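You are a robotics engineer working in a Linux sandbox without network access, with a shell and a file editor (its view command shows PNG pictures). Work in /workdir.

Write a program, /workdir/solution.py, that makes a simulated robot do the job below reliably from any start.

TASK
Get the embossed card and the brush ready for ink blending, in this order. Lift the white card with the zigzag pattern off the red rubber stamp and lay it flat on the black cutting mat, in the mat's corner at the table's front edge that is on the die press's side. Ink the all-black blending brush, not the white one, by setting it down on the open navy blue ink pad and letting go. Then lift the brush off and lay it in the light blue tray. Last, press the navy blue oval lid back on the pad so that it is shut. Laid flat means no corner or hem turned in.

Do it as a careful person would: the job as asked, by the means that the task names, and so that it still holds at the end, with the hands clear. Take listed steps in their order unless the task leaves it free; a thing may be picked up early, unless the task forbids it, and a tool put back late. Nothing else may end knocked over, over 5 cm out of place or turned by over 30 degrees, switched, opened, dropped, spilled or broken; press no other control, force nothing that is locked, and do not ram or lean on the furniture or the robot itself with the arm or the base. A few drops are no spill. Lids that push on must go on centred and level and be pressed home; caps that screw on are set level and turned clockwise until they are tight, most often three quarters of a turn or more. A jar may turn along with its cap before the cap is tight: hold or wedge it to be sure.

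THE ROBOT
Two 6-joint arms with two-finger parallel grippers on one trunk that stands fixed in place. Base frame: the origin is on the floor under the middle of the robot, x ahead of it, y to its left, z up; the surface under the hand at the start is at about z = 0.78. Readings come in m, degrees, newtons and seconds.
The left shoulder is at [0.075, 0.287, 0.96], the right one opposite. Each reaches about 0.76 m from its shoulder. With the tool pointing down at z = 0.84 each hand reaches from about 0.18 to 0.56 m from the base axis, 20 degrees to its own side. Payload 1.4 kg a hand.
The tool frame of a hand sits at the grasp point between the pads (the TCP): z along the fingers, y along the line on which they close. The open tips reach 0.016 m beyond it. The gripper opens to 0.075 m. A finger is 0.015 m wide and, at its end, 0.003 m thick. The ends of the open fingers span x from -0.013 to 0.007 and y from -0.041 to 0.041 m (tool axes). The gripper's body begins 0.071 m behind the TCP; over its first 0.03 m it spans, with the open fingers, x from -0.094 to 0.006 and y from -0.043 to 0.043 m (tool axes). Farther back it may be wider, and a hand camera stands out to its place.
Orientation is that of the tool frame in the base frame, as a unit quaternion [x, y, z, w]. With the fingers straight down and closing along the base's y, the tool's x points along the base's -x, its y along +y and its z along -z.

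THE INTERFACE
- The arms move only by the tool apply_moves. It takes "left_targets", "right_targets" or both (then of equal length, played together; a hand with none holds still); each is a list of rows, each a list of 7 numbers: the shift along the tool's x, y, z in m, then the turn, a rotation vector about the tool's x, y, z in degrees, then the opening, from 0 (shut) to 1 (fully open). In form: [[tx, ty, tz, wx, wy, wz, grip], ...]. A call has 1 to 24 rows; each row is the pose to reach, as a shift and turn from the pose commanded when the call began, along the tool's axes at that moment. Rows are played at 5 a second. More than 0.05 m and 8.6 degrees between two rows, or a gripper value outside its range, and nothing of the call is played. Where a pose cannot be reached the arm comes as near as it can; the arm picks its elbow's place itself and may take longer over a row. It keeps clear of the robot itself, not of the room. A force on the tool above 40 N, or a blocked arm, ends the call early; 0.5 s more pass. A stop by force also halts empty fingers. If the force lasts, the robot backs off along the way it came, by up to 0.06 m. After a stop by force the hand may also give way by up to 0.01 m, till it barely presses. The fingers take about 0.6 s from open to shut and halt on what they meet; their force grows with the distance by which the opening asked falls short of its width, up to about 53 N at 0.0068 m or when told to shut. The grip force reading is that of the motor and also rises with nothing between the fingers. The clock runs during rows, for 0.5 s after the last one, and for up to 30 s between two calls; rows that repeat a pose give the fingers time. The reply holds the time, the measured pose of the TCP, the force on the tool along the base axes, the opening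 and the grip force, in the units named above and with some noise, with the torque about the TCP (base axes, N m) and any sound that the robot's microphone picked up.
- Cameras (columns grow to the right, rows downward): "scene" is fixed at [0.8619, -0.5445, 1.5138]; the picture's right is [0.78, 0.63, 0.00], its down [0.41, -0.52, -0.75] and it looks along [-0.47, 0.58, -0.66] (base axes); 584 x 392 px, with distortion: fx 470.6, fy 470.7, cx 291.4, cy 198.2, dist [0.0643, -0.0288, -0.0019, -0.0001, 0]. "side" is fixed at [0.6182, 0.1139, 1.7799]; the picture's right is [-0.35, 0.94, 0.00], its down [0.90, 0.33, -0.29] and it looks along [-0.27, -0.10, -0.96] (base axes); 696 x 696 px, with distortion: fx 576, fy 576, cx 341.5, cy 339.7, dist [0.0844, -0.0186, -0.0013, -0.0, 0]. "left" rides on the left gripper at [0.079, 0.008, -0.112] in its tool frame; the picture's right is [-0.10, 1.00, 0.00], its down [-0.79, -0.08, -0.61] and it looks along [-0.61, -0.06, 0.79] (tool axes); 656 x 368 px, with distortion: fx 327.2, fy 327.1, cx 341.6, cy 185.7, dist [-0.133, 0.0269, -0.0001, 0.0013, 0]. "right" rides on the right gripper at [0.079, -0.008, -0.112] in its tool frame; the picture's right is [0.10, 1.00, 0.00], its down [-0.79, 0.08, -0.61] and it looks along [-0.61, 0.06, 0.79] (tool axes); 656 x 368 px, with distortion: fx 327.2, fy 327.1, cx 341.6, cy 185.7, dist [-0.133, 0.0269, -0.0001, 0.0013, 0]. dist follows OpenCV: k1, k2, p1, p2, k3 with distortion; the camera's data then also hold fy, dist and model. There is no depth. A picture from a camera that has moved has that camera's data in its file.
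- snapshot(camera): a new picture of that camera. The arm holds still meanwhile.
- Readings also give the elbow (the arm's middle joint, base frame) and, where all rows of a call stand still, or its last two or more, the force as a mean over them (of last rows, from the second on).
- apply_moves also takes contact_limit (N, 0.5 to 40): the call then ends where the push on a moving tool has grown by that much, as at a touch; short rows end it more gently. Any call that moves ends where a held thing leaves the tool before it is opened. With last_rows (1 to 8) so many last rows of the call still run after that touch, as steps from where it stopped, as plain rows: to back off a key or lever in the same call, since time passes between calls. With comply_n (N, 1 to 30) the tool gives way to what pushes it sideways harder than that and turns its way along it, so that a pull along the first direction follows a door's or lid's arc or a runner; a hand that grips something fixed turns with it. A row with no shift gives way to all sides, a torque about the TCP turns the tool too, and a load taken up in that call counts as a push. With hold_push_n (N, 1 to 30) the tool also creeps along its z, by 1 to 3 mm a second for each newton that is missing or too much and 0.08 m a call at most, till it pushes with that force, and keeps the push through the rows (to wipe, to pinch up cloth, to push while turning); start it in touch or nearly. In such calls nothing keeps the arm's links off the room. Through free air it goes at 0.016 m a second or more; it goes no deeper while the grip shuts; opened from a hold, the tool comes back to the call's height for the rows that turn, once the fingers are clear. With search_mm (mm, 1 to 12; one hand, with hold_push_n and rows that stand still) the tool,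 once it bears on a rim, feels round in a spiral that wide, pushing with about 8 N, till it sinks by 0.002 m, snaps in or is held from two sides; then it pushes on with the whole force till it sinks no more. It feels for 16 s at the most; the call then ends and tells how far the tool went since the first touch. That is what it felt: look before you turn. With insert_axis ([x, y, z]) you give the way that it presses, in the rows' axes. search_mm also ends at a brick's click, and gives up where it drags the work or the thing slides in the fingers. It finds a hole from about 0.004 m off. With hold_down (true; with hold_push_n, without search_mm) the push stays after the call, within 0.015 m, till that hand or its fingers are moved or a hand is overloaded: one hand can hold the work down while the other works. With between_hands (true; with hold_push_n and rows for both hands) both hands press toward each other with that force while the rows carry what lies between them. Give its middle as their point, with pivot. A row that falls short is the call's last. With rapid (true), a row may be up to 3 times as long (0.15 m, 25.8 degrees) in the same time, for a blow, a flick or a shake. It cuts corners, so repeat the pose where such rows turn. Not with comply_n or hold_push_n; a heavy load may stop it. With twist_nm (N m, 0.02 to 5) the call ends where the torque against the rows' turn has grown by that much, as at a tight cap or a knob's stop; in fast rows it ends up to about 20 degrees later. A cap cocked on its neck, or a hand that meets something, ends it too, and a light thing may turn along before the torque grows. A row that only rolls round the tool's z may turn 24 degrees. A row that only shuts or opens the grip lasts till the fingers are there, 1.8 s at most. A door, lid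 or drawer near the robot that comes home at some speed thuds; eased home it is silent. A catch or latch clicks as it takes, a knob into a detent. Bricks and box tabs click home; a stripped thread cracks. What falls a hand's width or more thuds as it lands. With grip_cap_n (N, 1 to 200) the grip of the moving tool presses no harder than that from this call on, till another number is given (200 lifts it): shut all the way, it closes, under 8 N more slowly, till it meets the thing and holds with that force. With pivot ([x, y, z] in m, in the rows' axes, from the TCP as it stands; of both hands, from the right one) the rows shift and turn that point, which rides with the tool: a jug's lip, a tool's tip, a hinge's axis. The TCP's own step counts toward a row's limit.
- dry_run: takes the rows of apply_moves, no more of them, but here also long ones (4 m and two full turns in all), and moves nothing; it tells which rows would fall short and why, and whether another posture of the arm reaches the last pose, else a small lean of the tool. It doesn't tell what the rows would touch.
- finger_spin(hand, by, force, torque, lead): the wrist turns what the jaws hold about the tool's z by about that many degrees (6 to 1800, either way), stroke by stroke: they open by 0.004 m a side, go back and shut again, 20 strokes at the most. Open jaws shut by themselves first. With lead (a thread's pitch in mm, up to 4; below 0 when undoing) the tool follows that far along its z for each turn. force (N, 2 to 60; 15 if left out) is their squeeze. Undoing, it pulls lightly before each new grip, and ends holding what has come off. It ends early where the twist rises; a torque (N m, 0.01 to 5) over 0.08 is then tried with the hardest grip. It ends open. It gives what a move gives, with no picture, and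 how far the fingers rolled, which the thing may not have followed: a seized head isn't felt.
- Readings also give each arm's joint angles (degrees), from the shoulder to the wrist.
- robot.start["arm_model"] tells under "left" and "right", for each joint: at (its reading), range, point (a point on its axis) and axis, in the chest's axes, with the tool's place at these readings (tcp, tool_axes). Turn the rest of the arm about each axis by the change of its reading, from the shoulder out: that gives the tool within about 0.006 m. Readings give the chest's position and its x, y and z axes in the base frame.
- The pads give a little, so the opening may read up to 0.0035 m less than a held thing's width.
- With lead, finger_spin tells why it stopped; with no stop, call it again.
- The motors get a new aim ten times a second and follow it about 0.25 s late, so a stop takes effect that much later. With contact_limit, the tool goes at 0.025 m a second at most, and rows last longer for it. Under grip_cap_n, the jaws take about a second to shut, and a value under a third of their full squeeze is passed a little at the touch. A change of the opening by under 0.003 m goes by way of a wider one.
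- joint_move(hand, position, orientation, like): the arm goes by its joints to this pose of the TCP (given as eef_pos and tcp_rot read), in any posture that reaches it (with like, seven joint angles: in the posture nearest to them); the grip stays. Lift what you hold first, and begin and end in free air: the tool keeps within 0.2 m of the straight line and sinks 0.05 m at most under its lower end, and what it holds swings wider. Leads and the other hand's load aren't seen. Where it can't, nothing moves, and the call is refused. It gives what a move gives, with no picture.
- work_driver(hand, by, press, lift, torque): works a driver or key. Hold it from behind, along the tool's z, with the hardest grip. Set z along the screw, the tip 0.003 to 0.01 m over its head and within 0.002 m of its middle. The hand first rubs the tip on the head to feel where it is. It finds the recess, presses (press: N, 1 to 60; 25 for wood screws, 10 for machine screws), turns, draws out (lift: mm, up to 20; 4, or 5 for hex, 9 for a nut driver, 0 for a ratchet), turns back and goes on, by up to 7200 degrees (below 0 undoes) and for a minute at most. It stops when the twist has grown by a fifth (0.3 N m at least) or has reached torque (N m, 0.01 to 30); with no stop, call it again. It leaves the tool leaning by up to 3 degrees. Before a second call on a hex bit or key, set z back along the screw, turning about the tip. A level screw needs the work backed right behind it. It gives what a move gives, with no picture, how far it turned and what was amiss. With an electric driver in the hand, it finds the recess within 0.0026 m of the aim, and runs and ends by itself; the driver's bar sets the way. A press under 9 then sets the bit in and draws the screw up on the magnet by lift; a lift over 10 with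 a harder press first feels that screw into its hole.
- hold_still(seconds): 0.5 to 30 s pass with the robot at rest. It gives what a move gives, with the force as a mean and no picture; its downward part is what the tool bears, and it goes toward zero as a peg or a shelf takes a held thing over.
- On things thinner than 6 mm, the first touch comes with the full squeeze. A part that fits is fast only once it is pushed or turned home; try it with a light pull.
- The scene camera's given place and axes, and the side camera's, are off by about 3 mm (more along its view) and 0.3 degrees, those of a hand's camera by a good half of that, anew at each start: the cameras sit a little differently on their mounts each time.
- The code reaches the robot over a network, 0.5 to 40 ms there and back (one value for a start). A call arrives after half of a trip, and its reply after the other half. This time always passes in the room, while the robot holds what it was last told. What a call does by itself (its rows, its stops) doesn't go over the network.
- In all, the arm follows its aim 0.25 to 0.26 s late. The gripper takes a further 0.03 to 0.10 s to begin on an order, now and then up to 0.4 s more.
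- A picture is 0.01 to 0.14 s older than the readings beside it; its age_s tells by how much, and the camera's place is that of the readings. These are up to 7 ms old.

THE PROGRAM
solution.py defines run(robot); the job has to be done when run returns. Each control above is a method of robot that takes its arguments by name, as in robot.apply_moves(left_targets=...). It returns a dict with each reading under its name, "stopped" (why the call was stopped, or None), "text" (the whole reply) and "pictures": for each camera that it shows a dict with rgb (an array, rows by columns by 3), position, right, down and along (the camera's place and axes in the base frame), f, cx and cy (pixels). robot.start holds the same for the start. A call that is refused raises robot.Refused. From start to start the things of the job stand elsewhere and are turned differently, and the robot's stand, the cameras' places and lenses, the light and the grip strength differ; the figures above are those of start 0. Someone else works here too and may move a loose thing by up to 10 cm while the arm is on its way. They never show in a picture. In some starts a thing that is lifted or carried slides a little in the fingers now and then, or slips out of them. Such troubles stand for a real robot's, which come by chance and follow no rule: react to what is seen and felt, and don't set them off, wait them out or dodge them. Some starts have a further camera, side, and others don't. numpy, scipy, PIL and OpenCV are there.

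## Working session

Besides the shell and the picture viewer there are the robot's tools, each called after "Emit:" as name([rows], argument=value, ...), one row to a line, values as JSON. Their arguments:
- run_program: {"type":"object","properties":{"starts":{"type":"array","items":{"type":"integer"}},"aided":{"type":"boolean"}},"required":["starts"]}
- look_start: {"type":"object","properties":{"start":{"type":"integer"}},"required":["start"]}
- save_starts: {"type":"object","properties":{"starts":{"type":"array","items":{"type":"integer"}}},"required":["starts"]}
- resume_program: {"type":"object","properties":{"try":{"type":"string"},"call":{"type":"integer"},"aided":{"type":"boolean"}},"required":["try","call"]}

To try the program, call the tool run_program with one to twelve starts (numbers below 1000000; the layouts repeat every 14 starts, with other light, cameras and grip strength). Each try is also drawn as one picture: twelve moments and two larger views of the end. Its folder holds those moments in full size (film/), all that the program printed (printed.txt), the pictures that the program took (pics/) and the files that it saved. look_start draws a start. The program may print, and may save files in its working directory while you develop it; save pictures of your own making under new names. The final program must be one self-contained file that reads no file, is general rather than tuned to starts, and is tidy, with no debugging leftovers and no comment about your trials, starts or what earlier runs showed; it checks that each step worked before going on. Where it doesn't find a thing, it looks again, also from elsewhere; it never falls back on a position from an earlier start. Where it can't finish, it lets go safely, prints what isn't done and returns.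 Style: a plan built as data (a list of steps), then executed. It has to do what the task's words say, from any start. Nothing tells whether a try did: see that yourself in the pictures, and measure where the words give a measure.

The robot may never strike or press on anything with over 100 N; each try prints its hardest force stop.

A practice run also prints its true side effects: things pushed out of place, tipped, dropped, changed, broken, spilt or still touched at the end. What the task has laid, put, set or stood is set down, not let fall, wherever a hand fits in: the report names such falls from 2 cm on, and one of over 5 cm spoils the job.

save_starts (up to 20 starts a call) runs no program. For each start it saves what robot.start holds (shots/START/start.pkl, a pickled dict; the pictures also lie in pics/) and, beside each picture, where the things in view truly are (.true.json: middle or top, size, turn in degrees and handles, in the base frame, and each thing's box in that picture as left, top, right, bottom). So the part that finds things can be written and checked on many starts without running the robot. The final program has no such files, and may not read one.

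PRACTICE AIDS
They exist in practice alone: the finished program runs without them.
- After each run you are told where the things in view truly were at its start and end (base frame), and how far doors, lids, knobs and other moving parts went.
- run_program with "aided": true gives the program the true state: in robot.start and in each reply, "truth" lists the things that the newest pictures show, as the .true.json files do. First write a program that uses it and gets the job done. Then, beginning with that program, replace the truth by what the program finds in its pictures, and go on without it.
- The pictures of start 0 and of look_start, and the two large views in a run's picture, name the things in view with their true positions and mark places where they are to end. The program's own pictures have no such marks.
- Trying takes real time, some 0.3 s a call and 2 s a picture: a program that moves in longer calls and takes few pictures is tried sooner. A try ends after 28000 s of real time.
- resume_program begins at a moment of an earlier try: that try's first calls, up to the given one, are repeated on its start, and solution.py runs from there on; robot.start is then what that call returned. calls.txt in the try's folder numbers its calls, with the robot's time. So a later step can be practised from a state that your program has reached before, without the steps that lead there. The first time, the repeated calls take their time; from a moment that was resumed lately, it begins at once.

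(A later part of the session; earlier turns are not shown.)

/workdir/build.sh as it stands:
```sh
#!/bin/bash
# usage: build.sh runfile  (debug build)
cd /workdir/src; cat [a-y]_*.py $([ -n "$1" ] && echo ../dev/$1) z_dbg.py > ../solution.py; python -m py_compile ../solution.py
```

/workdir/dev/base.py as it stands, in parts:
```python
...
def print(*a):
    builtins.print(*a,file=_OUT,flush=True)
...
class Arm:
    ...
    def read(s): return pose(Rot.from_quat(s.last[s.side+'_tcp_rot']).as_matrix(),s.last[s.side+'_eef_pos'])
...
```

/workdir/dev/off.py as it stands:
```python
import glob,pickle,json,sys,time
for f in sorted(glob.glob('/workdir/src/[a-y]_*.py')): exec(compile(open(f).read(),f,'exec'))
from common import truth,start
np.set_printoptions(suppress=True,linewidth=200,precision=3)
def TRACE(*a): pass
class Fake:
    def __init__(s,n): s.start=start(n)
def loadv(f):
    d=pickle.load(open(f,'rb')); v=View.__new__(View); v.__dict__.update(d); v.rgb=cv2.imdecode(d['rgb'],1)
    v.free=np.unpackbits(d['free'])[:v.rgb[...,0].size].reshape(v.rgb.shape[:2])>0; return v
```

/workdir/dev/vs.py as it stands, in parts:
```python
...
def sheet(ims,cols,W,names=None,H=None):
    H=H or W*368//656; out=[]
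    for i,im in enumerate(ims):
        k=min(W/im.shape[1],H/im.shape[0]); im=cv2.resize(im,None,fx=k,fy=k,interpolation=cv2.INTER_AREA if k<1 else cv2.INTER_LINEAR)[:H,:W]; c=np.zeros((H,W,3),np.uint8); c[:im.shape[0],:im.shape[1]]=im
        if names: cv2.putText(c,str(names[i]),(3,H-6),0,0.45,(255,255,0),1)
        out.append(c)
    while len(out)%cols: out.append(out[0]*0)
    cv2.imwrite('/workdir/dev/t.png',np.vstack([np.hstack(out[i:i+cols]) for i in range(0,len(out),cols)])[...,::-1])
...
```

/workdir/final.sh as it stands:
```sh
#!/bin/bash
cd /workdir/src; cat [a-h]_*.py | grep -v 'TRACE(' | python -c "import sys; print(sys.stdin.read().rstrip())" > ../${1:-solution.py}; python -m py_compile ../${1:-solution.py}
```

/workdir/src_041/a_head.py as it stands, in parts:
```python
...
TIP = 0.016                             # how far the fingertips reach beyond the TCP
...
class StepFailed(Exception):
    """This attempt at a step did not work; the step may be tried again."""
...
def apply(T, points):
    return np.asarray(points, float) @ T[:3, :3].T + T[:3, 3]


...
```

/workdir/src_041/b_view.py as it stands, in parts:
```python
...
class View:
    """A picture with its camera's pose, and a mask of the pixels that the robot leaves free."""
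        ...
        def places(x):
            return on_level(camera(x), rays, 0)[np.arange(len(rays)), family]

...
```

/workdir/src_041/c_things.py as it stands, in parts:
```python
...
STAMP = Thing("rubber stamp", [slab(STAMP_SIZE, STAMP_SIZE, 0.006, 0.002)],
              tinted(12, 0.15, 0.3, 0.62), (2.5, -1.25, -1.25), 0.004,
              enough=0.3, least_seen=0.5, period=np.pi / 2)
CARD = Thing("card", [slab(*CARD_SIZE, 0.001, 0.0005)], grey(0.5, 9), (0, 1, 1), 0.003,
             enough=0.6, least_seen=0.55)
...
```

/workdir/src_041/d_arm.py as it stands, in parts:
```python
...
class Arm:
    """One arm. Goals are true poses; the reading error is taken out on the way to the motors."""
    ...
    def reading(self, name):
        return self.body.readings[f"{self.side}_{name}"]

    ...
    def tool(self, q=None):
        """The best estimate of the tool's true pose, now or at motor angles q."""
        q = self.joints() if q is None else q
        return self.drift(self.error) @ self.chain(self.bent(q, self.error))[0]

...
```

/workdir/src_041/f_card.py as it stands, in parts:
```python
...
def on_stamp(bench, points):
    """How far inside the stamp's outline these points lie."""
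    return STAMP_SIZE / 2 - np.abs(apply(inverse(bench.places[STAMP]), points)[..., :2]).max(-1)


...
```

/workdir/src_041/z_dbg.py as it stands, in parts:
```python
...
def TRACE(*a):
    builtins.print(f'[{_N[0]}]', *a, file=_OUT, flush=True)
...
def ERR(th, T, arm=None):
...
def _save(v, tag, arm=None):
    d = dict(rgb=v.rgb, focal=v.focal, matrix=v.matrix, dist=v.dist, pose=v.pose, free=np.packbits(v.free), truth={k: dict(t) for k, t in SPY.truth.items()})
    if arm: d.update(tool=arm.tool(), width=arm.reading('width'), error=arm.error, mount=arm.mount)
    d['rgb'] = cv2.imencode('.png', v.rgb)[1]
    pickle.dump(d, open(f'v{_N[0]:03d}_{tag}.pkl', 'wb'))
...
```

```bash
cd /workdir; cat > dev/r_powder2.py <<'E'

PLAN = [PLAN[0], PLAN[1], replace(PLAN[2], attempts=1)]
_WATCH = [False]
_play = Arm.play
def _p(self, commands, **o):
    try:
        _play(self, commands, **o)
    finally:
        if _WATCH[0]:
            v = View(self.body.robot.snapshot(camera='scene')["pictures"]['scene']); _save(v, 'scene')
            t = SPY.truth
            TRACE('watch', apply(self.tool(), [0, -np.sign(self.tool()[2, 1]) * 0.013, TIP]).round(4), self.reading('contact_force'),
                  np.array(t['zigzag card']['own_corners'])[:, 2], t['zigzag card']['centre'], t['rubber background stamp']['centre'], t['cutting mat']['centre'])
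Arm.play = _p
_pull = pull_card
def pull_card(bench, arm, pull):
    _WATCH[0] = True
    c = bench.places[CARD]
    TRACE('pull', pull, ERR(CARD, c), ERR(STAMP, bench.places[STAMP]), [on_stamp(bench, c[:3, 3] + a * pull / np.linalg.norm(pull)) for a in (0, 0.026, 0.042)])
    _pull(bench, arm, pull)
def scoop_card(*a):
    raise StepFailed('enough')
E
./build.sh r_powder2.py
```

```text
(no output)
```

Emit:
run_program(starts=[139], aided=true)

```text
start 139: the program ran to its end; ended at 67 s after 67 calls; force stops 0; side effects: none; picture: runs/045_start139/film.png
truly, at the start (base frame, m): zigzag card middle [0.742, 0.069, 0.789], its own corners [[0.654, 0.069, 0.789], [0.72, -0.016, 0.788], [0.831, 0.07, 0.789], [0.764, 0.155, 0.789]], 100% lying open; near left corner of the cutting mat top [0.555, 0.105, 0.782], turned -90.0 degrees; blending brush middle [0.332, 0.039, 0.792], turned 176.0 degrees; ink pad middle [0.39, -0.067, 0.787], turned 116.0 degrees; powder tray top [0.289, -0.332, 0.783], turned -130.0 degrees; ink pad lid middle [0.26, -0.1, 0.786], turned -90.0 degrees; heat tool switch middle [0.517, -0.178, 0.838], slid to 0.0 (shut 0.0, open 0.01); powder tray middle [0.289, -0.332, 0.791], turned -130.0 degrees; heat tool middle [0.546, -0.122, 0.808], turned 62.0 degrees; heat tool stand middle [0.543, -0.129, 0.793], turned to -0.0 degrees (shut 0.0, open 80.0); clear press plate middle [0.485, 0.318, 0.781], turned -88.0 degrees; opal powder jar middle [0.675, -0.218, 0.799], turned -152.0 degrees
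truly, at the end (base frame, m): zigzag card middle [0.693, 0.079, 0.789], its own corners [[0.605, 0.079, 0.789], [0.671, -0.006, 0.789], [0.782, 0.079, 0.789], [0.716, 0.165, 0.789]], 100% lying open; near left corner of the cutting mat top [0.555, 0.105, 0.782], turned -90.0 degrees; blending brush middle [0.332, 0.039, 0.792], turned 176.0 degrees; ink pad middle [0.39, -0.067, 0.787], turned 116.0 degrees; powder tray top [0.289, -0.332, 0.783], turned -130.0 degrees; powder tray middle [0.289, -0.332, 0.791], turned -130.0 degrees; heatproof tile middle [0.508, -0.505, 0.783], turned -90.0 degrees; clear press plate middle [0.485, 0.318, 0.781], turned -88.0 degrees; card offcut middle [0.54, 0.448, 0.78], its own corners [[0.491, 0.448, 0.78], [0.497, 0.425, 0.78], [0.589, 0.448, 0.78], [0.583, 0.471, 0.78]], 100% lying open; ink pad lid middle [0.26, -0.1, 0.786], turned -90.0 degrees; heat tool cord middle [0.495, -0.691, 0.785]
truly, parts that move: heat tool switch slides from 0 (shut) to 10 (open) mm: 0 at the start, 0 to 0 on the way, 0 at the end; heat tool stand turns from 0 (shut) to 80 (open) degrees: -0 at the start, -0 to -0 on the way, -0 at the end; press bed slides from 0 (shut) to 270 (open) mm: 0 at the start, 0 to 0 on the way, 0 at the end; die press crank turns from 0 (shut) to 1432 (open) degrees: 0 at the start, 0 to 0 on the way, 0 at the end
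Trying to lift the card off the stamp and lay it on the mat: enough
Not done: lift the card off the stamp and lay it on the mat
```

```bash
cd /workdir; grep -v "look\|REPLY" runs/045_start139/out.txt | cut -c1-220; cd dev; python vs.py 045_start139 6 320 '03*scene' '04*scene' '05*scene' '06*scene'
```

```text
[0] STEP find the cutting mat 0.0
[4]    fit cutting mat 0 0.97 0.58 at [ 0.71  -0.105  0.781] -0
[4]    fit cutting mat 0 0.71 0.58 at [ 0.708 -0.108  0.782] -0
[4] STEP find the die press's side of the mat 8.0
[14] STEP lift the card off the stamp and lay it on the mat 16.6
[17]    fit rubber stamp 0 0.58 1.0 at [0.732 0.119 0.782] 7
[17]    fit rubber stamp 0 0.52 0.71 at [0.73  0.116 0.782] 7
[19]    fit card 0 0.84 1.0 at [0.747 0.066 0.788] 38 ERR [ 4.9 -3.3  0.7] -0.0 z [0.789 0.788 0.789 0.789]
[19]    fit card 0 0.73 0.84 at [0.745 0.063 0.788] 38 ERR [ 2.6 -6.   0.6] 0.1 z [0.789 0.788 0.789 0.789]
[29] mat by hand 0.96 at [ 0.708 -0.1    0.781] -0 ERR [1.8 2.2 1.1] -0.3 tilt 0/0
[31]    fit card 0 0.82 1.0 at [0.747 0.065 0.789] 38 ERR [ 4.3 -4.7  0.8] 0.1 z [0.789 0.788 0.789 0.789]
[31]    fit rubber stamp 0 0.53 0.68 at [0.732 0.116 0.781] 6 ERR [ 5.2 -5.9 -0.8] -0.7 tilt 0/0
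[31] scoop plan [-0.043  0.009  0.   ] -90 1 0.0
[31] pull [-0.0518  0.011   0.    ] at [0.747 0.065 0.789] 38 ERR [ 4.3 -4.7  0.8] 0.1 z [0.789 0.788 0.789 0.789] at [0.732 0.116 0.781] 6 ERR [ 5.2 -5.9 -0.8] -0.7 tilt 0/0 [np.float64(0.02343494204929468), np.float64(
[33] watch [0.7229 0.0726 0.8812] [-9.9, 4.4, -0.5] [0.789 0.788 0.789 0.789] [0.742, 0.069, 0.789] [0.727, 0.122, 0.785] [0.706, -0.102, 0.781]
[35] watch [0.7236 0.0722 0.829 ] [-8.9, 4.3, 3.0] [0.789 0.788 0.789 0.789] [0.742, 0.069, 0.789] [0.727, 0.122, 0.785] [0.706, -0.102, 0.781]
[37] watch [0.7218 0.072  0.8024] [-0.3, 0.7, 2.6] [0.789 0.788 0.789 0.789] [0.742, 0.069, 0.789] [0.727, 0.122, 0.785] [0.706, -0.102, 0.781]
[39] watch [0.7216 0.0714 0.8015] [5.7, -1.5, 0.9] [0.789 0.788 0.789 0.789] [0.742, 0.069, 0.789] [0.727, 0.122, 0.785] [0.706, -0.102, 0.781]
[39]   settle 1 [0.7175 0.0715 0.8212] [-0.3 -1.2 -0.5] [-0.4 -1.2 -1.4] [5.7, -1.5, 0.9]
[41] watch [0.7225 0.0723 0.7918] [3.8, -1.1, 1.4] [0.789 0.788 0.789 0.789] [0.743, 0.069, 0.789] [0.727, 0.122, 0.785] [0.706, -0.102, 0.781]
[41]   settle 0 [0.7175 0.0715 0.8092] [-1.2 -2.  -2.8] [-0.9 -1.7 -2.8] [3.8, -1.1, 1.4]
[43] watch [0.7226 0.0714 0.7899] [1.7, -0.9, 1.4] [0.789 0.788 0.789 0.789] [0.743, 0.069, 0.789] [0.727, 0.122, 0.785] [0.706, -0.102, 0.781]
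[43]   settle 0 [0.7175 0.0715 0.8081] [-1.3 -1.2 -2. ] [-0.8 -0.8 -2. ] [1.7, -0.9, 1.4]
[45] watch [0.7224 0.0711 0.7897] [-0.2, 0.1, 1.3] [0.789 0.788 0.789 0.789] [0.743, 0.069, 0.789] [0.727, 0.122, 0.785] [0.706, -0.102, 0.781]
[45]   settle 0 [0.7175 0.0715 0.8061] [-1.1 -0.9 -3.8] [-0.7 -0.6 -3.8] [-0.2, 0.1, 1.3]
[47] watch [0.723  0.0704 0.7895] [-6.8, 2.8, 2.3] [0.789 0.788 0.789 0.789] [0.743, 0.069, 0.789] [0.727, 0.122, 0.785] [0.706, -0.102, 0.781]
[47]   settle 0 [0.7175 0.0715 0.8059] [-1.7 -0.3 -3.8] [-1.1 -0.2 -3.8] [-6.8, 2.8, 2.3]
[47] felt 0.00047209467849275086
[49] watch [0.7148 0.0733 0.7903] [7.2, -2.2, -2.0] [0.789 0.789 0.789 0.789] [0.735, 0.072, 0.789] [0.727, 0.122, 0.785] [0.706, -0.102, 0.781]
[49]   settle 0 [0.7071 0.0737 0.8062] [-3.7 -0.9 -4.3] [-2.4 -0.6 -4.3] [7.2, -2.2, -2.0]
[51] watch [0.7049 0.0748 0.7905] [8.5, -3.3, -2.3] [0.789 0.789 0.789 0.789] [0.725, 0.073, 0.789] [0.727, 0.122, 0.785] [0.706, -0.102, 0.781]
[51]   settle 0 [0.6967 0.0759 0.8062] [-4.1 -0.2 -4.4] [-2.6 -0.1 -4.4] [8.5, -3.3, -2.3]
[53] watch [0.6943 0.0766 0.7905] [6.6, -2.5, -1.7] [0.789 0.789 0.789 0.789] [0.714, 0.075, 0.789] [0.727, 0.122, 0.785] [0.706, -0.102, 0.781]
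[53]   settle 0 [0.6864 0.0781 0.8062] [-3.9  0.1 -4.5] [-2.5  0.1 -4.5] [6.6, -2.5, -1.7]
[55] watch [0.6846 0.0788 0.7909] [12.6, -3.8, -4.2] [0.789 0.789 0.789 0.789] [0.704, 0.077, 0.789] [0.727, 0.122, 0.785] [0.706, -0.102, 0.781]
[55]   settle 0 [0.676  0.0803 0.8062] [-4.5  0.2 -4.8] [-2.9  0.1 -4.8] [12.6, -3.8, -4.2]
[57] watch [0.6734 0.0817 0.7905] [7.4, -1.4, -1.5] [0.789 0.789 0.789 0.789] [0.693, 0.079, 0.789] [0.727, 0.122, 0.785] [0.706, -0.102, 0.781]
[57]   settle 0 [0.6656 0.0825 0.8062] [-3.8 -0.6 -4.5] [-2.4 -0.4 -4.5] [7.4, -1.4, -1.5]
[59] watch [0.6662 0.085  0.8137] [-1.0, 0.2, -3.5] [0.789 0.789 0.789 0.789] [0.693, 0.079, 0.789] [0.727, 0.122, 0.785] [0.706, -0.102, 0.781]
[61] watch [0.6639 0.0857 0.8614] [-3.2, 0.8, -2.3] [0.789 0.789 0.789 0.789] [0.693, 0.079, 0.789] [0.727, 0.122, 0.785] [0.706, -0.102, 0.781]
[63] watch [0.6487 0.1322 0.8781] [-7.2, 2.5, -0.5] [0.789 0.789 0.789 0.789] [0.693, 0.079, 0.789] [0.727, 0.122, 0.785] [0.706, -0.102, 0.781]
[64]    fit card 0 0.8 0.92 at [0.698 0.075 0.789] 37 ERR [ 4.5 -4.4  1.3] -0.2 z [0.789 0.789 0.789 0.789]
[64]    fit rubber stamp 0 0.53 0.61 at [0.732 0.116 0.782] 6 ERR [ 5.1 -5.7 -0.2] -0.1 tilt 0/0
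[64] scoop plan [-0.  0.  0.] -90 1 0.0
[64] FAILED enough
[67] watch [0.1869 0.4577 0.9541] [4.4, 2.7, 2.3] [0.789 0.789 0.789 0.789] [0.693, 0.079, 0.789] [0.727, 0.122, 0.785] [0.706, -0.102, 0.781]
```

View /workdir/dev/t.png

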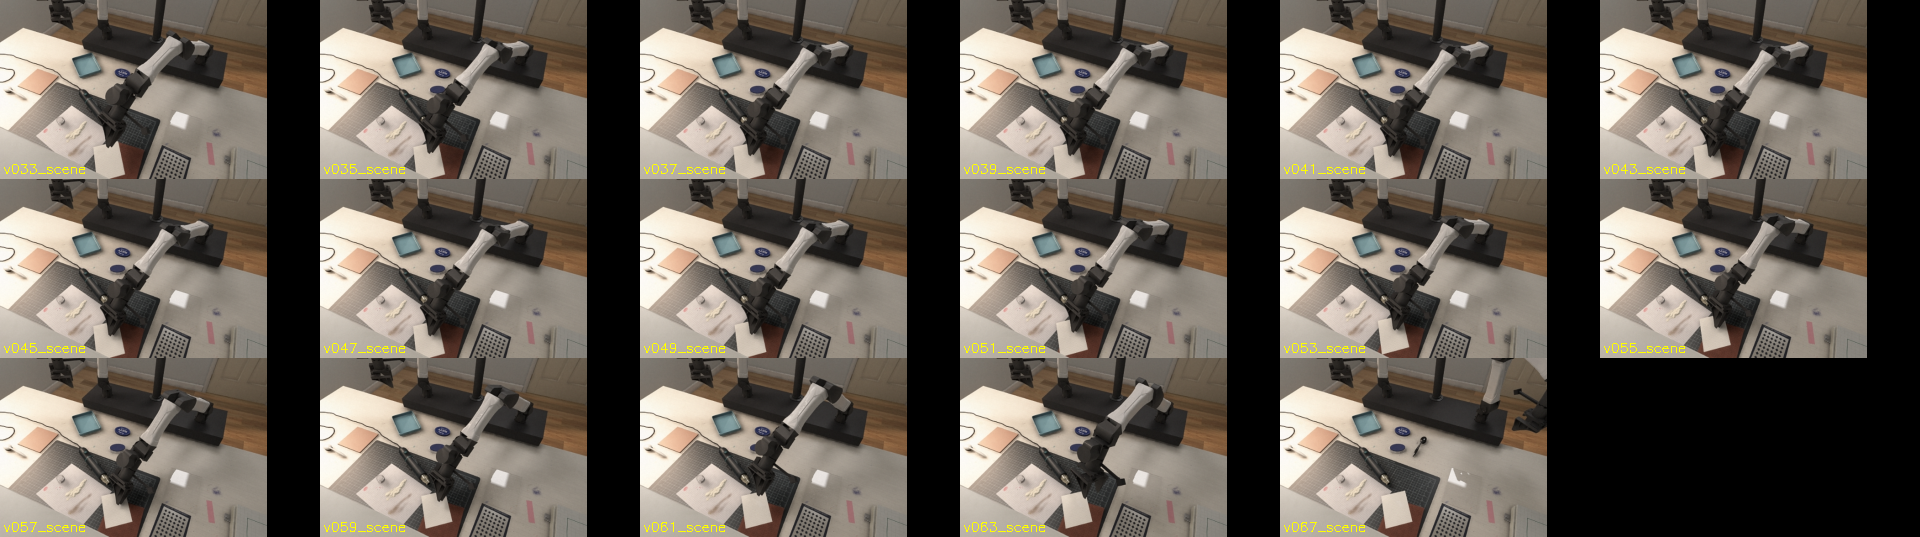

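```bash
cd /workdir; cat > solution.py <<'E'
def run(robot):
    s = robot.start
    print(s['time_s'], s['left_eef_pos'], s['left_contact_force'], s['left_width'])
    robot.snapshot(camera='scene')
E
```

```text
(no output)
```

Emit:
resume_program(try="044_start139", call=36)

```text
start 139: the program ran to its end; ended at 46 s after 1 calls; force stops 0; side effects: none; picture: runs/046_start139/film.png
truly, at the start (base frame, m): zigzag card middle [0.742, 0.069, 0.789], its own corners [[0.654, 0.069, 0.789], [0.72, -0.016, 0.788], [0.831, 0.07, 0.789], [0.764, 0.155, 0.789]], 100% lying open; near left corner of the cutting mat top [0.555, 0.105, 0.782], turned -90.0 degrees; blending brush middle [0.332, 0.039, 0.792], turned 176.0 degrees; ink pad middle [0.39, -0.067, 0.787], turned 116.0 degrees; powder tray top [0.289, -0.332, 0.783], turned -130.0 degrees; ink pad lid middle [0.26, -0.1, 0.786], turned -90.0 degrees; heat tool switch middle [0.517, -0.178, 0.838], slid to 0.0 (shut 0.0, open 0.01); powder tray middle [0.289, -0.332, 0.791], turned -130.0 degrees; heat tool middle [0.546, -0.122, 0.808], turned 62.0 degrees; heat tool stand middle [0.543, -0.129, 0.793], turned to -0.0 degrees (shut 0.0, open 80.0); clear press plate middle [0.485, 0.318, 0.781], turned -88.0 degrees; opal powder jar middle [0.675, -0.218, 0.799], turned -152.0 degrees
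truly, at the end (base frame, m): zigzag card middle [0.742, 0.069, 0.789], its own corners [[0.654, 0.069, 0.789], [0.72, -0.016, 0.788], [0.831, 0.07, 0.789], [0.764, 0.155, 0.789]], 100% lying open; near left corner of the cutting mat top [0.555, 0.105, 0.782], turned -90.0 degrees; blending brush middle [0.332, 0.039, 0.792], turned 176.0 degrees; ink pad middle [0.39, -0.067, 0.787], turned 116.0 degrees; powder tray top [0.289, -0.332, 0.783], turned -130.0 degrees; rubber background stamp middle [0.727, 0.122, 0.785], turned -83.0 degrees; jar lid middle [0.839, -0.039, 0.787], turned -90.0 degrees; cutting mat middle [0.706, -0.102, 0.781], turned -90.0 degrees; graph paper middle [0.702, -0.128, 0.783], its own corners [[0.63, 0.024, 0.783], [0.574, -0.237, 0.783], [0.774, -0.28, 0.783], [0.83, -0.019, 0.783]], 100% lying open; lattice cover die middle [0.674, 0.312, 0.782], turned -94.0 degrees; die storage board middle [0.672, 0.312, 0.781], turned -92.0 degrees; powder tray middle [0.289, -0.332, 0.791], turned -130.0 degrees; heat tool middle [0.546, -0.122, 0.808], turned 62.0 degrees; heat tool stand middle [0.543, -0.129, 0.793], turned to -0.0 degrees (shut 0.0, open 80.0); teaspoon middle [0.9, -0.12, 0.79], turned -86.0 degrees; opal powder jar middle [0.675, -0.218, 0.799], turned -152.0 degrees
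truly, parts that move: heat tool switch slides from 0 (shut) to 10 (open) mm: 0 at the start, 0 to 0 on the way, 0 at the end; heat tool stand turns from 0 (shut) to 80 (open) degrees: -0 at the start, -0 to -0 on the way, -0 at the end; press bed slides from 0 (shut) to 270 (open) mm: 0 at the start, 0 to 0 on the way, 0 at the end; die press crank turns from 0 (shut) to 1432 (open) degrees: 0 at the start, 0 to 0 on the way, 0 at the end
46.0 [0.715, 0.0733, 0.8159] [-9.9, 4.6, 1.2] 0.0196
```

Emit:
resume_program(try="044_start139", call=38)

```text
start 139: the program ran to its end; ended at 48 s after 1 calls; force stops 0; side effects: background stamp is still touched; picture: runs/047_start139/film.png
truly, at the start (base frame, m): zigzag card middle [0.742, 0.069, 0.789], its own corners [[0.654, 0.069, 0.789], [0.72, -0.016, 0.788], [0.831, 0.07, 0.789], [0.764, 0.155, 0.789]], 100% lying open; near left corner of the cutting mat top [0.555, 0.105, 0.782], turned -90.0 degrees; blending brush middle [0.332, 0.039, 0.792], turned 176.0 degrees; ink pad middle [0.39, -0.067, 0.787], turned 116.0 degrees; powder tray top [0.289, -0.332, 0.783], turned -130.0 degrees; ink pad lid middle [0.26, -0.1, 0.786], turned -90.0 degrees; heat tool switch middle [0.517, -0.178, 0.838], slid to 0.0 (shut 0.0, open 0.01); powder tray middle [0.289, -0.332, 0.791], turned -130.0 degrees; heat tool middle [0.546, -0.122, 0.808], turned 62.0 degrees; heat tool stand middle [0.543, -0.129, 0.793], turned to -0.0 degrees (shut 0.0, open 80.0); clear press plate middle [0.485, 0.318, 0.781], turned -88.0 degrees; opal powder jar middle [0.675, -0.218, 0.799], turned -152.0 degrees
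truly, at the end (base frame, m): zigzag card middle [0.742, 0.069, 0.789], its own corners [[0.654, 0.069, 0.789], [0.72, -0.016, 0.788], [0.831, 0.07, 0.789], [0.764, 0.155, 0.789]], 100% lying open; near left corner of the cutting mat top [0.555, 0.105, 0.782], turned -90.0 degrees; blending brush middle [0.332, 0.039, 0.792], turned 176.0 degrees; ink pad middle [0.39, -0.067, 0.787], turned 116.0 degrees; powder tray top [0.289, -0.332, 0.783], turned -130.0 degrees; rubber background stamp middle [0.727, 0.122, 0.785], turned -83.0 degrees; jar lid middle [0.839, -0.039, 0.787], turned -90.0 degrees; cutting mat middle [0.706, -0.102, 0.781], turned -90.0 degrees; graph paper middle [0.702, -0.128, 0.783], its own corners [[0.63, 0.024, 0.783], [0.574, -0.237, 0.783], [0.774, -0.28, 0.783], [0.83, -0.019, 0.783]], 100% lying open; lattice cover die middle [0.674, 0.312, 0.782], turned -94.0 degrees; die storage board middle [0.672, 0.312, 0.781], turned -92.0 degrees; powder tray middle [0.289, -0.332, 0.791], turned -130.0 degrees; heat tool middle [0.546, -0.122, 0.808], turned 62.0 degrees; heat tool stand middle [0.543, -0.129, 0.793], turned to -0.0 degrees (shut 0.0, open 80.0); teaspoon middle [0.9, -0.12, 0.79], turned -86.0 degrees; opal powder jar middle [0.675, -0.218, 0.799], turned -152.0 degrees
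truly, parts that move: heat tool switch slides from 0 (shut) to 10 (open) mm: 0 at the start, 0 to 0 on the way, 0 at the end; heat tool stand turns from 0 (shut) to 80 (open) degrees: -0 at the start, -0 to -0 on the way, -0 at the end
48.3 [0.7164, 0.0736, 0.8052] [-2.7, 0.9, 2.3] 0.0196
```

Emit:
resume_program(try="044_start139", call=40)

```text
start 139: the program ran to its end; ended at 50 s after 1 calls; force stops 0; side effects: card is still touched; picture: runs/048_start139/film.png
truly, at the start (base frame, m): zigzag card middle [0.742, 0.069, 0.789], its own corners [[0.654, 0.069, 0.789], [0.72, -0.016, 0.788], [0.831, 0.07, 0.789], [0.764, 0.155, 0.789]], 100% lying open; near left corner of the cutting mat top [0.555, 0.105, 0.782], turned -90.0 degrees; blending brush middle [0.332, 0.039, 0.792], turned 176.0 degrees; ink pad middle [0.39, -0.067, 0.787], turned 116.0 degrees; powder tray top [0.289, -0.332, 0.783], turned -130.0 degrees; ink pad lid middle [0.26, -0.1, 0.786], turned -90.0 degrees; heat tool switch middle [0.517, -0.178, 0.838], slid to 0.0 (shut 0.0, open 0.01); powder tray middle [0.289, -0.332, 0.791], turned -130.0 degrees; heat tool middle [0.546, -0.122, 0.808], turned 62.0 degrees; heat tool stand middle [0.543, -0.129, 0.793], turned to -0.0 degrees (shut 0.0, open 80.0); clear press plate middle [0.485, 0.318, 0.781], turned -88.0 degrees; opal powder jar middle [0.675, -0.218, 0.799], turned -152.0 degrees
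truly, at the end (base frame, m): zigzag card middle [0.743, 0.069, 0.789], its own corners [[0.655, 0.069, 0.789], [0.721, -0.016, 0.788], [0.832, 0.07, 0.789], [0.765, 0.155, 0.789]], 100% lying open; near left corner of the cutting mat top [0.555, 0.105, 0.782], turned -90.0 degrees; blending brush middle [0.332, 0.039, 0.792], turned 176.0 degrees; ink pad middle [0.39, -0.067, 0.787], turned 116.0 degrees; powder tray top [0.289, -0.332, 0.783], turned -130.0 degrees; rubber background stamp middle [0.727, 0.122, 0.785], turned -83.0 degrees; jar lid middle [0.839, -0.039, 0.787], turned -90.0 degrees; cutting mat middle [0.706, -0.102, 0.781], turned -90.0 degrees; graph paper middle [0.702, -0.128, 0.783], its own corners [[0.63, 0.024, 0.783], [0.574, -0.237, 0.783], [0.774, -0.28, 0.783], [0.83, -0.019, 0.783]], 100% lying open; lattice cover die middle [0.674, 0.312, 0.782], turned -94.0 degrees; die storage board middle [0.672, 0.312, 0.781], turned -92.0 degrees; powder tray middle [0.289, -0.332, 0.791], turned -130.0 degrees; heat tool middle [0.546, -0.122, 0.808], turned 62.0 degrees; heat tool stand middle [0.543, -0.129, 0.793], turned to -0.0 degrees (shut 0.0, open 80.0); teaspoon middle [0.9, -0.12, 0.79], turned -86.0 degrees; opal powder jar middle [0.675, -0.218, 0.799], turned -152.0 degrees
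truly, parts that move: heat tool switch slides from 0 (shut) to 10 (open) mm: 0 at the start, 0 to 0 on the way, 0 at the end; heat tool stand turns from 0 (shut) to 80 (open) degrees: -0 at the start, -0 to -0 on the way, -0 at the end
50.3 [0.7184, 0.0738, 0.8057] [-9.8, 3.9, 3.3] 0.0196
```

Emit:
resume_program(try="044_start139", call=42)

```text
start 139: the program ran to its end; ended at 53 s after 1 calls; force stops 0; side effects: card is still touched; picture: runs/049_start139/film.png
truly, at the start (base frame, m): zigzag card middle [0.742, 0.069, 0.789], its own corners [[0.654, 0.069, 0.789], [0.72, -0.016, 0.788], [0.831, 0.07, 0.789], [0.764, 0.155, 0.789]], 100% lying open; near left corner of the cutting mat top [0.555, 0.105, 0.782], turned -90.0 degrees; blending brush middle [0.332, 0.039, 0.792], turned 176.0 degrees; ink pad middle [0.39, -0.067, 0.787], turned 116.0 degrees; powder tray top [0.289, -0.332, 0.783], turned -130.0 degrees; ink pad lid middle [0.26, -0.1, 0.786], turned -90.0 degrees; heat tool switch middle [0.517, -0.178, 0.838], slid to 0.0 (shut 0.0, open 0.01); powder tray middle [0.289, -0.332, 0.791], turned -130.0 degrees; heat tool middle [0.546, -0.122, 0.808], turned 62.0 degrees; heat tool stand middle [0.543, -0.129, 0.793], turned to -0.0 degrees (shut 0.0, open 80.0); clear press plate middle [0.485, 0.318, 0.781], turned -88.0 degrees; opal powder jar middle [0.675, -0.218, 0.799], turned -152.0 degrees
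truly, at the end (base frame, m): zigzag card middle [0.726, 0.075, 0.789], its own corners [[0.638, 0.074, 0.789], [0.704, -0.011, 0.789], [0.814, 0.075, 0.789], [0.748, 0.16, 0.789]], 100% lying open; blending brush middle [0.332, 0.039, 0.792], turned 176.0 degrees; ink pad middle [0.39, -0.067, 0.787], turned 116.0 degrees; powder tray top [0.289, -0.332, 0.783], turned -130.0 degrees; rubber background stamp middle [0.727, 0.122, 0.785], turned -84.0 degrees; cutting mat middle [0.706, -0.102, 0.781], turned -90.0 degrees; jar lid middle [0.839, -0.039, 0.787], turned -90.0 degrees; graph paper middle [0.702, -0.128, 0.783], its own corners [[0.63, 0.024, 0.783], [0.574, -0.237, 0.783], [0.774, -0.28, 0.783], [0.83, -0.019, 0.783]], 100% lying open; lattice cover die middle [0.674, 0.312, 0.782], turned -94.0 degrees; die storage board middle [0.672, 0.312, 0.781], turned -92.0 degrees; heat tool middle [0.546, -0.122, 0.808], turned 62.0 degrees; powder tray middle [0.289, -0.332, 0.791], turned -130.0 degrees; heat tool stand middle [0.543, -0.129, 0.793], turned to -0.0 degrees (shut 0.0, open 80.0); opal powder jar middle [0.675, -0.218, 0.799], turned -152.0 degrees; teaspoon middle [0.9, -0.12, 0.79], turned -86.0 degrees; heat tool switch middle [0.517, -0.178, 0.838], slid to 0.0 (shut 0.0, open 0.01)
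truly, parts that move: heat tool switch slides from 0 (shut) to 10 (open) mm: 0 at the start, 0 to 0 on the way, 0 at the end; heat tool stand turns from 0 (shut) to 80 (open) degrees: -0 at the start, -0 to -0 on the way, -0 at the end
52.8 [0.7006, 0.0771, 0.8072] [12.6, -5.0, -3.0] 0.0196
```

```bash
cd /workdir; ./final.sh; ls runs | tail -5; cd dev; cat > s139.py <<'E'
from vs import *
fs=[sorted(glob.glob(r+'/pics/*scene.png'))[-1] for p in sys.argv[1:] for r in sorted(glob.glob(f'/workdir/runs/{p}*'))]
sheet([cv2.imread(f)[150:392,40:340,::-1] for f in fs],4,450,[f.split('/')[3] for f in fs],H=363)
E
python s139.py 046 047 048 049
```

```text
045_start139
046_start139
047_start139
048_start139
049_start139
```

View /workdir/dev/t.png

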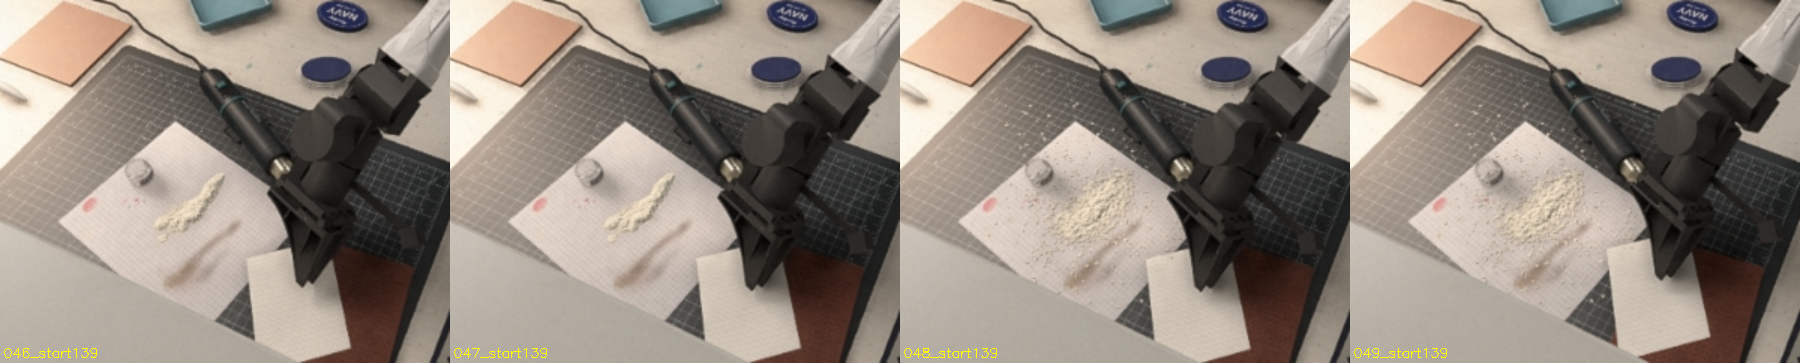

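```bash
cd /workdir; cat dev/felt.py; ls runs | grep -c "^04[013]"; python - <<'E'
import glob,re
for f in sorted(glob.glob('/workdir/runs/0[34][0139]_*/out.txt')):
    L=open(f).read().split('\n')
    for i,l in enumerate(L):
        if '] felt' in l:
            S=[x for x in L[:i] if 'settle' in x][-5:]
            v=[[list(map(float,g.replace(',',' ').split())) for g in re.findall(r'\[([^\]]*)\]',s)[1:]] for s in S]
            print(f.split('/')[3], v[-1][0][:2], 'miss z',[x[1][2] for x in v],'z',[round((x[0][2]-v[1][0][2])*1000-x[1][2],1) for x in v[1:]],'x',[-x[1][0] for x in v])
E
```

```text
import re,glob,numpy as np
np.set_printoptions(suppress=True,linewidth=200,precision=1)
F=[]
for f in sorted(glob.glob('/workdir/runs/0[23]*/out.txt')):
    L=open(f).read().split('\n')
    idx=[i for i,l in enumerate(L) if '] loose ' in l]
    if not idx: continue
    i=idx[0]
    S=[]
    for j,l in enumerate(L[:i]):
        m=re.search(r'settle (\d) \[(.*?)\] \[(.*?)\] \[(.*?)\] \[(.*?)\]',l)
        if m: S.append((j,*[np.array(g.replace(',',' ').split(),float) for g in m.groups()[1:]]))
    if len(S)<8: continue
    feel=S[-6]; pre=S[-7]
    if abs(pre[1][2]-feel[1][2]-0.016)>0.0003: continue
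    felt=-4-feel[2][2]
    slide=np.array([felt-1-s[2][2] for s in S[-5:-1]])
    st=S[:-7]
    stroke=np.array([-s[2][2] for s in st[-6:]])
    F.append((felt,slide.mean(),stroke[-3:].mean()))
    print(f.split('/')[3],'felt',round(felt,1),'slide',slide,'stroke',stroke, 'pre miss',pre[2])
F=np.array(F); print(F.mean(0),F.std(0),np.corrcoef(F.T))
14
039_start101 [0.6649, 0.1007] miss z [-5.4, 1.9, -4.9, -5.2, -4.7] z [-1.9, -8.1, -7.9, -8.2] x [3.5, -0.6, 0.3, 1.3, 1.3]
039_start102 [0.6617, 0.099] miss z [-2.6, -0.8, -2.0, -5.1, -4.6] z [0.8, -11.0, -11.0, -11.4] x [2.5, 0.5, 0.7, 1.7, 1.6]
039_start106 [0.7147, 0.359] miss z [-4.3, -1.3, -2.4, -5.0, -5.0] z [1.3, -10.6, -10.6, -10.7] x [3.4, 0.7, 0.1, 1.2, 1.2]
039_start108 [0.4635, 0.5482] miss z [-9.1, 1.8, -9.6, -6.2, -4.9] z [-1.8, -3.4, -2.2, -2.3] x [5.7, 0.1, 3.7, 2.4, 2.2]
039_start29 [0.6678, 0.1059] miss z [-2.6, -0.1, -0.3, -4.7, -4.5] z [0.1, -12.7, -13.1, -13.6] x [3.6, -0.1, -1.2, 1.0, 1.5]
039_start53 [0.6667, 0.1012] miss z [-8.1, 2.0, -6.9, -5.1, -5.3] z [-2.0, -6.1, -6.1, -5.8] x [4.9, -1.9, 1.1, 2.2, 2.3]
040_start101 [0.7155, 0.0776] miss z [1.6, -3.6, -4.5, -5.7] z [3.6, 3.2, 3.9] x [-0.2, 0.1, 0.2, 0.8]
040_start101 [0.6647, 0.1029] miss z [-4.5, -0.2, -3.8, -4.8, -4.8] z [0.2, -10.2, -10.4, -10.6] x [3.9, -0.1, 1.6, 1.7, 1.8]
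040_start101 [0.5598, 0.1118] miss z [0.5, -1.8, -4.4, -5.1, -4.9] z [1.8, -9.6, -9.5, -9.6] x [0.8, 0.4, 1.2, 1.2, 1.1]
040_start101 [0.5396, 0.125] miss z [-2.5, 0.1, -4.2, -5.1, -5.0] z [-0.1, -9.8, -9.7, -9.7] x [3.3, -0.3, 0.9, 1.0, 1.0]
040_start101 [0.5512, 0.1177] miss z [-1.2, -1.7, -4.6, -4.9, -5.0] z [1.7, -9.4, -9.5, -9.5] x [1.2, -0.0, 0.8, 0.8, 0.9]
040_start101 [0.5529, 0.1164] miss z [-0.7, -1.7, -4.2, -5.0, -5.3] z [1.7, -9.8, -9.8, -9.5] x [1.1, -1.0, 0.6, 1.6, 1.8]
040_start101 [0.5542, 0.1157] miss z [-0.8, 1.5, -4.4, -5.7, -4.3] z [-1.5, -9.6, -8.9, -9.6] x [0.6, -1.3, 0.4, 2.5, 2.2]
040_start101 [0.5534, 0.1149] miss z [-0.9, -0.2, -4.7, -4.8, -4.9] z [0.2, -9.3, -9.5, -9.6] x [1.3, -0.2, 0.9, 1.1, 1.1]
040_start101 [0.5535, 0.1142] miss z [-1.0, 0.1, -4.2, -5.4, -4.8] z [-0.1, -9.8, -9.4, -9.6] x [0.1, -0.6, 0.4, 2.2, 2.2]
040_start101 [0.267, -0.0887] miss z [-0.1, 1.3, -8.9, -5.5, -4.9] z [-1.3, -5.1, -4.6, -4.7] x [0.6, -1.1, -0.4, -0.8, -0.8]
040_start106 [0.7634, 0.3234] miss z [-1.5, -2.2, -4.7, -5.0] z [2.2, 1.9, 1.9] x [1.1, -0.2, 0.0, 1.3]
040_start106 [0.7129, 0.3459] miss z [-5.0, -0.6, -0.8, -5.1, -5.2] z [0.6, -13.2, -13.1, -12.9] x [4.2, -0.1, -0.7, 1.0, 1.3]
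040_start106 [0.6049, 0.3585] miss z [-0.6, 1.6, -1.9, -4.5, -5.0] z [-1.6, -12.1, -12.6, -12.6] x [0.3, -0.9, 0.0, 0.3, 0.2]
040_start106 [0.587, 0.3714] miss z [-8.6, 1.9, -1.8, -4.9, -4.8] z [-1.9, -12.2, -12.3, -12.5] x [11.4, -0.4, 0.1, 0.9, 0.8]
040_start106 [0.5977, 0.3648] miss z [-7.9, 2.7, -1.8, -4.8, -4.8] z [-2.7, -12.2, -12.3, -12.6] x [1.8, -2.0, -0.9, 0.5, 0.5]
040_start106 [0.5971, 0.36] miss z [-7.9, 0.6, -1.7, -4.7, -5.1] z [-0.6, -12.3, -12.6, -12.5] x [3.6, 0.0, -0.8, -0.9, -0.9]
040_start106 [0.3137, 0.1498] miss z [-7.3, 1.4, -0.7, -4.8, -5.0] z [-1.4, -13.3, -13.5, -13.5] x [2.6, -1.5, -1.7, -1.6, -1.6]
040_start108 [0.522, 0.5647] miss z [2.0, -7.3, -5.2, -5.0] z [7.3, 7.6, 7.6] x [-1.7, 2.4, 2.5, 2.6]
040_start108 [0.4712, 0.5464] miss z [-5.0, 0.7, -8.7, -6.0, -4.9] z [-0.7, -5.3, -4.4, -4.5] x [3.4, -0.2, 3.6, 2.6, 2.4]
040_start108 [0.3766, 0.4836] miss z [-0.5, 0.4, -8.1, -5.2, -4.9] z [-0.4, -5.9, -5.7, -5.8] x [0.0, -0.3, -0.4, -0.6, -0.7]
040_start108 [0.3836, 0.4785] miss z [0.2, 1.1, -8.0, -5.1, -5.0] z [-1.1, -6.0, -5.9, -5.9] x [-2.0, -1.0, 0.4, 0.3, 0.4]
040_start108 [0.3857, 0.4776] miss z [1.0, 1.4, -8.0, -5.2, -4.8] z [-1.4, -6.0, -5.8, -6.0] x [-1.6, -0.8, 0.8, 0.7, 0.9]
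040_start108 [0.3663, 0.4768] miss z [0.2, 0.6, -8.2, -5.1, -5.1] z [-0.6, -5.8, -5.7, -5.6] x [0.8, -0.6, -1.0, -1.0, -1.0]
040_start108 [0.3797, 0.4758] miss z [1.5, 0.7, -8.3, -5.1, -5.0] z [-0.7, -5.7, -5.6, -5.7] x [-2.9, -0.5, 1.3, 1.3, 1.3]
040_start108 [0.3239, 0.1136] miss z [1.0, 1.5, -9.0, -5.1, -5.0] z [-1.5, -5.0, -4.9, -4.9] x [-1.3, -2.3, -1.5, -1.6, -1.5]
040_start55 [0.7076, 0.0754] miss z [0.8, -1.2, -3.7, -2.7] z [1.2, -0.1, -2.4] x [0.0, 0.8, 1.2, 1.2]
040_start55 [0.6563, 0.0996] miss z [-5.4, 1.3, 2.6, -4.8, -4.9] z [-1.3, -16.6, -16.9, -17.0] x [4.3, -1.0, -1.4, 1.0, 1.4]
040_start55 [0.5562, 0.1059] miss z [1.2, 2.8, 0.5, -4.6, -4.9] z [-2.8, -14.5, -14.9, -14.9] x [0.7, -1.3, -0.0, 0.8, 0.8]
040_start55 [0.5361, 0.1207] miss z [-6.7, -0.4, -1.6, -2.7, -4.8] z [0.4, -12.4, -14.7, -14.9] x [8.7, -0.2, -0.4, -0.2, -0.2]
040_start55 [0.5446, 0.1147] miss z [-5.7, 0.3, 0.8, -3.6, -5.0] z [-0.3, -14.8, -16.2, -16.1] x [0.2, -0.6, -0.5, -0.7, -0.7]
040_start55 [0.5297, 0.0455] miss z [-6.7, 2.1, -0.8, -3.5, -4.8] z [-2.1, -13.2, -14.7, -14.9] x [2.6, -0.7, 0.3, 0.3, 0.3]
040_start55 [0.5486, 0.1021] miss z [-3.9, 0.7, -0.0, -4.0, -5.2] z [-0.7, -14.0, -15.0, -14.8] x [3.0, 0.2, -0.6, -0.1, 1.0]
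040_start55 [0.5502, 0.1068] miss z [-5.1, -1.1, 0.6, -4.7, -5.0] z [1.1, -14.6, -14.8, -14.8] x [4.9, 0.3, -0.4, 1.1, 1.1]
040_start55 [0.2572, -0.0936] miss z [-5.5, 0.8, -2.0, -4.8, -5.0] z [-0.8, -12.0, -12.3, -12.3] x [5.0, -1.1, -0.7, -0.6, -0.7]
041_start101 [0.7155, 0.0772] miss z [1.2, -2.2, -3.9, -4.0, -3.8] z [2.2, 2.2, 2.2, 2.0] x [-0.5, -0.0, 0.1, 0.0, 0.0]
041_start101 [0.6649, 0.1019] miss z [-0.9, -1.9, -3.8, -4.1, -3.8] z [1.9, 1.6, 1.7, 1.5] x [1.4, 1.1, 1.7, 1.7, 1.8]
041_start101 [0.563, 0.1081] miss z [2.5, -2.8, -4.2, -3.9, -4.1] z [2.8, 3.0, 2.9, 3.0] x [-0.9, 1.0, 1.0, 1.0, 1.1]
041_start101 [0.5446, 0.1203] miss z [0.3, -2.5, -4.2, -4.1, -4.2] z [2.5, 2.7, 2.8, 3.0] x [-0.5, 0.7, 1.3, 1.2, 1.3]
041_start101 [0.5502, 0.1152] miss z [1.9, -2.7, -3.9, -4.0, -4.0] z [2.7, 2.6, 2.6, 2.6] x [-1.0, 1.1, 1.1, 1.1, 1.1]
041_start101 [0.5538, 0.1134] miss z [-0.5, -2.5, -4.0, -4.1, -4.0] z [2.5, 2.5, 2.6, 2.6] x [-0.4, -0.4, -0.1, 0.0, 0.1]
041_start101 [0.5563, 0.1127] miss z [-1.0, -2.8, -3.9, -3.9, -4.0] z [2.8, 2.7, 2.6, 2.6] x [-0.2, 0.8, 0.9, 0.9, 0.9]
041_start108 [0.5224, 0.5646] miss z [2.0, -5.8, -4.1, -4.1, -4.0] z [5.8, 6.0, 6.1, 6.1] x [-1.2, 3.0, 2.9, 2.8, 2.7]
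041_start108 [0.4703, 0.5444] miss z [2.4, -7.2, -4.8, -4.0, -4.0] z [7.2, 8.0, 7.9, 7.9] x [-0.8, 1.8, 1.3, 1.3, 1.2]
041_start108 [0.3804, 0.485] miss z [1.0, -6.3, -4.2, -4.0, -4.0] z [6.3, 6.5, 6.5, 6.5] x [-1.3, 0.9, 0.8, 0.9, 0.9]
041_start108 [0.3886, 0.4802] miss z [1.0, -6.2, -4.1, -4.0, -4.0] z [6.2, 6.3, 6.3, 6.3] x [-0.1, -0.3, -0.3, -0.3, -0.3]
041_start108 [0.3759, 0.4794] miss z [0.0, -6.5, -4.1, -4.0, -4.0] z [6.5, 6.6, 6.6, 6.6] x [-0.9, -0.7, -0.7, -0.6, -0.6]
041_start52 [0.522, 0.5565] miss z [1.3, 1.6, -4.0, -4.0, -3.9] z [-1.6, -1.6, -1.6, -1.7] x [-1.7, -1.9, 0.7, 0.7, 1.3]
041_start52 [0.4698, 0.5355] miss z [1.8, -0.1, -3.5, -4.2, -4.3] z [0.1, -0.4, -0.2, 0.1] x [-1.2, -0.1, 0.8, 2.2, 2.3]
041_start52 [0.3932, 0.4725] miss z [0.3, -0.4, -2.8, -3.9, -4.0] z [0.4, -0.8, -0.9, -0.9] x [0.4, -0.0, -0.0, -0.0, -0.1]
041_start52 [0.3759, 0.4714] miss z [-0.5, -0.3, -3.3, -4.0, -4.0] z [0.3, -0.5, -0.5, -0.5] x [-0.5, -0.1, -0.0, -0.1, -0.1]
041_start55 [0.7076, 0.0752] miss z [2.3, -2.9, -1.2, -4.1, -3.9] z [2.9, 0.2, 0.3, 0.2] x [-0.7, -0.2, -0.1, 0.9, 1.0]
041_start55 [0.6597, 0.1145] miss z [0.2, 2.0, -1.2, -3.9, -4.1] z [-2.0, -4.8, -4.9, -4.8] x [-0.6, -1.0, -0.1, 0.6, 1.2]
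041_start55 [0.5588, 0.1053] miss z [0.9, -0.3, -0.9, -3.5, -4.1] z [0.3, -2.8, -3.3, -3.1] x [0.3, 0.2, 0.5, 0.6, 0.6]
041_start55 [0.5364, 0.1188] miss z [0.7, -0.2, -0.7, -4.2, -3.8] z [0.2, -3.1, -2.9, -3.1] x [-1.0, -0.3, -0.6, -0.5, -0.4]
043_start124 [0.7063, 0.1206] miss z [2.2, -1.2, -3.8, -3.6, -4.0] z [1.2, 1.0, 0.6, 0.6] x [-1.2, -0.8, -0.0, 0.2, 0.6]
043_start124 [0.6548, 0.1427] miss z [0.5, -1.0, -3.8, -3.8, -4.4] z [1.0, 0.7, 0.5, 0.9] x [-0.1, 0.1, 0.3, 1.3, 1.6]
043_start125 [0.7192, 0.0766] miss z [3.0, -3.2, -3.4, -3.6, -3.9] z [3.2, 2.6, 2.2, 2.1] x [-0.7, 0.5, 1.1, 1.1, 1.1]
043_start125 [0.6686, 0.1015] miss z [0.1, 0.9, -3.5, -3.9, -4.1] z [-0.9, -1.5, -1.6, -1.5] x [-0.2, -0.9, 0.5, 0.4, 0.8]
043_start126 [0.7181, 0.0718] miss z [2.6, -1.2, -2.7, -4.0, -4.2] z [1.2, -0.1, -0.1, 0.1] x [-1.2, -0.1, -0.4, -0.3, -0.2]
043_start126 [0.6656, 0.0959] miss z [0.8, 0.3, -3.3, -4.0, -4.2] z [-0.3, -1.0, -1.0, -0.8] x [-0.4, -0.8, 0.2, 0.5, 0.3]
043_start128 [0.717, 0.1711] miss z [-0.6, 0.8, -3.8, -4.3, -4.0] z [-0.8, -1.0, -0.7, -0.7] x [-0.6, -1.1, 0.4, 0.4, 0.7]
043_start128 [0.6668, 0.1953] miss z [4.8, 0.2, -3.0, -4.1, -3.8] z [-0.2, -1.2, -1.1, -1.3] x [-1.9, -0.7, 0.9, 0.9, 1.1]
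043_start134 [0.7599, 0.3141] miss z [1.1, -0.6, -1.3, -3.5, -3.9] z [0.6, -2.0, -2.5, -2.6] x [-0.4, -0.6, -0.9, -0.4, -0.0]
043_start134 [0.7173, 0.3226] miss z [1.8, -0.2, -1.5, -3.7, -4.0] z [0.2, -2.2, -2.6, -2.6] x [-1.1, -0.7, -0.3, 0.2, 0.2]
043_start134 [0.7103, 0.3368] miss z [-0.0, 1.4, -3.0, -3.6, -4.0] z [-1.4, -2.4, -2.8, -2.7] x [-0.6, -2.1, -0.5, 0.2, 0.1]
043_start136 [0.528, 0.5539] miss z [1.4, -1.1, -3.9, -4.0, -3.9] z [1.1, 1.0, 1.0, 0.9] x [-1.2, 0.9, 1.6, 1.6, 2.1]
043_start136 [0.4744, 0.5351] miss z [2.3, -2.8, -3.9, -4.0, -3.9] z [2.8, 2.7, 2.7, 2.6] x [-0.5, 1.0, 1.2, 1.5, 1.6]
```

```bash
cd /workdir; cat > solution.py <<'E'
def run(robot):
    s = robot.start
    print(s['time_s'], s['left_eef_pos'], s['left_contact_force'], s['left_joint angles'])
    robot.snapshot(camera='scene')
    s = robot.hold_still(seconds=3)
    print(s['time_s'], s['left_eef_pos'], s['left_contact_force'], s['left_joint angles'])
    robot.snapshot(camera='scene')
E
```

```text
(no output)
```

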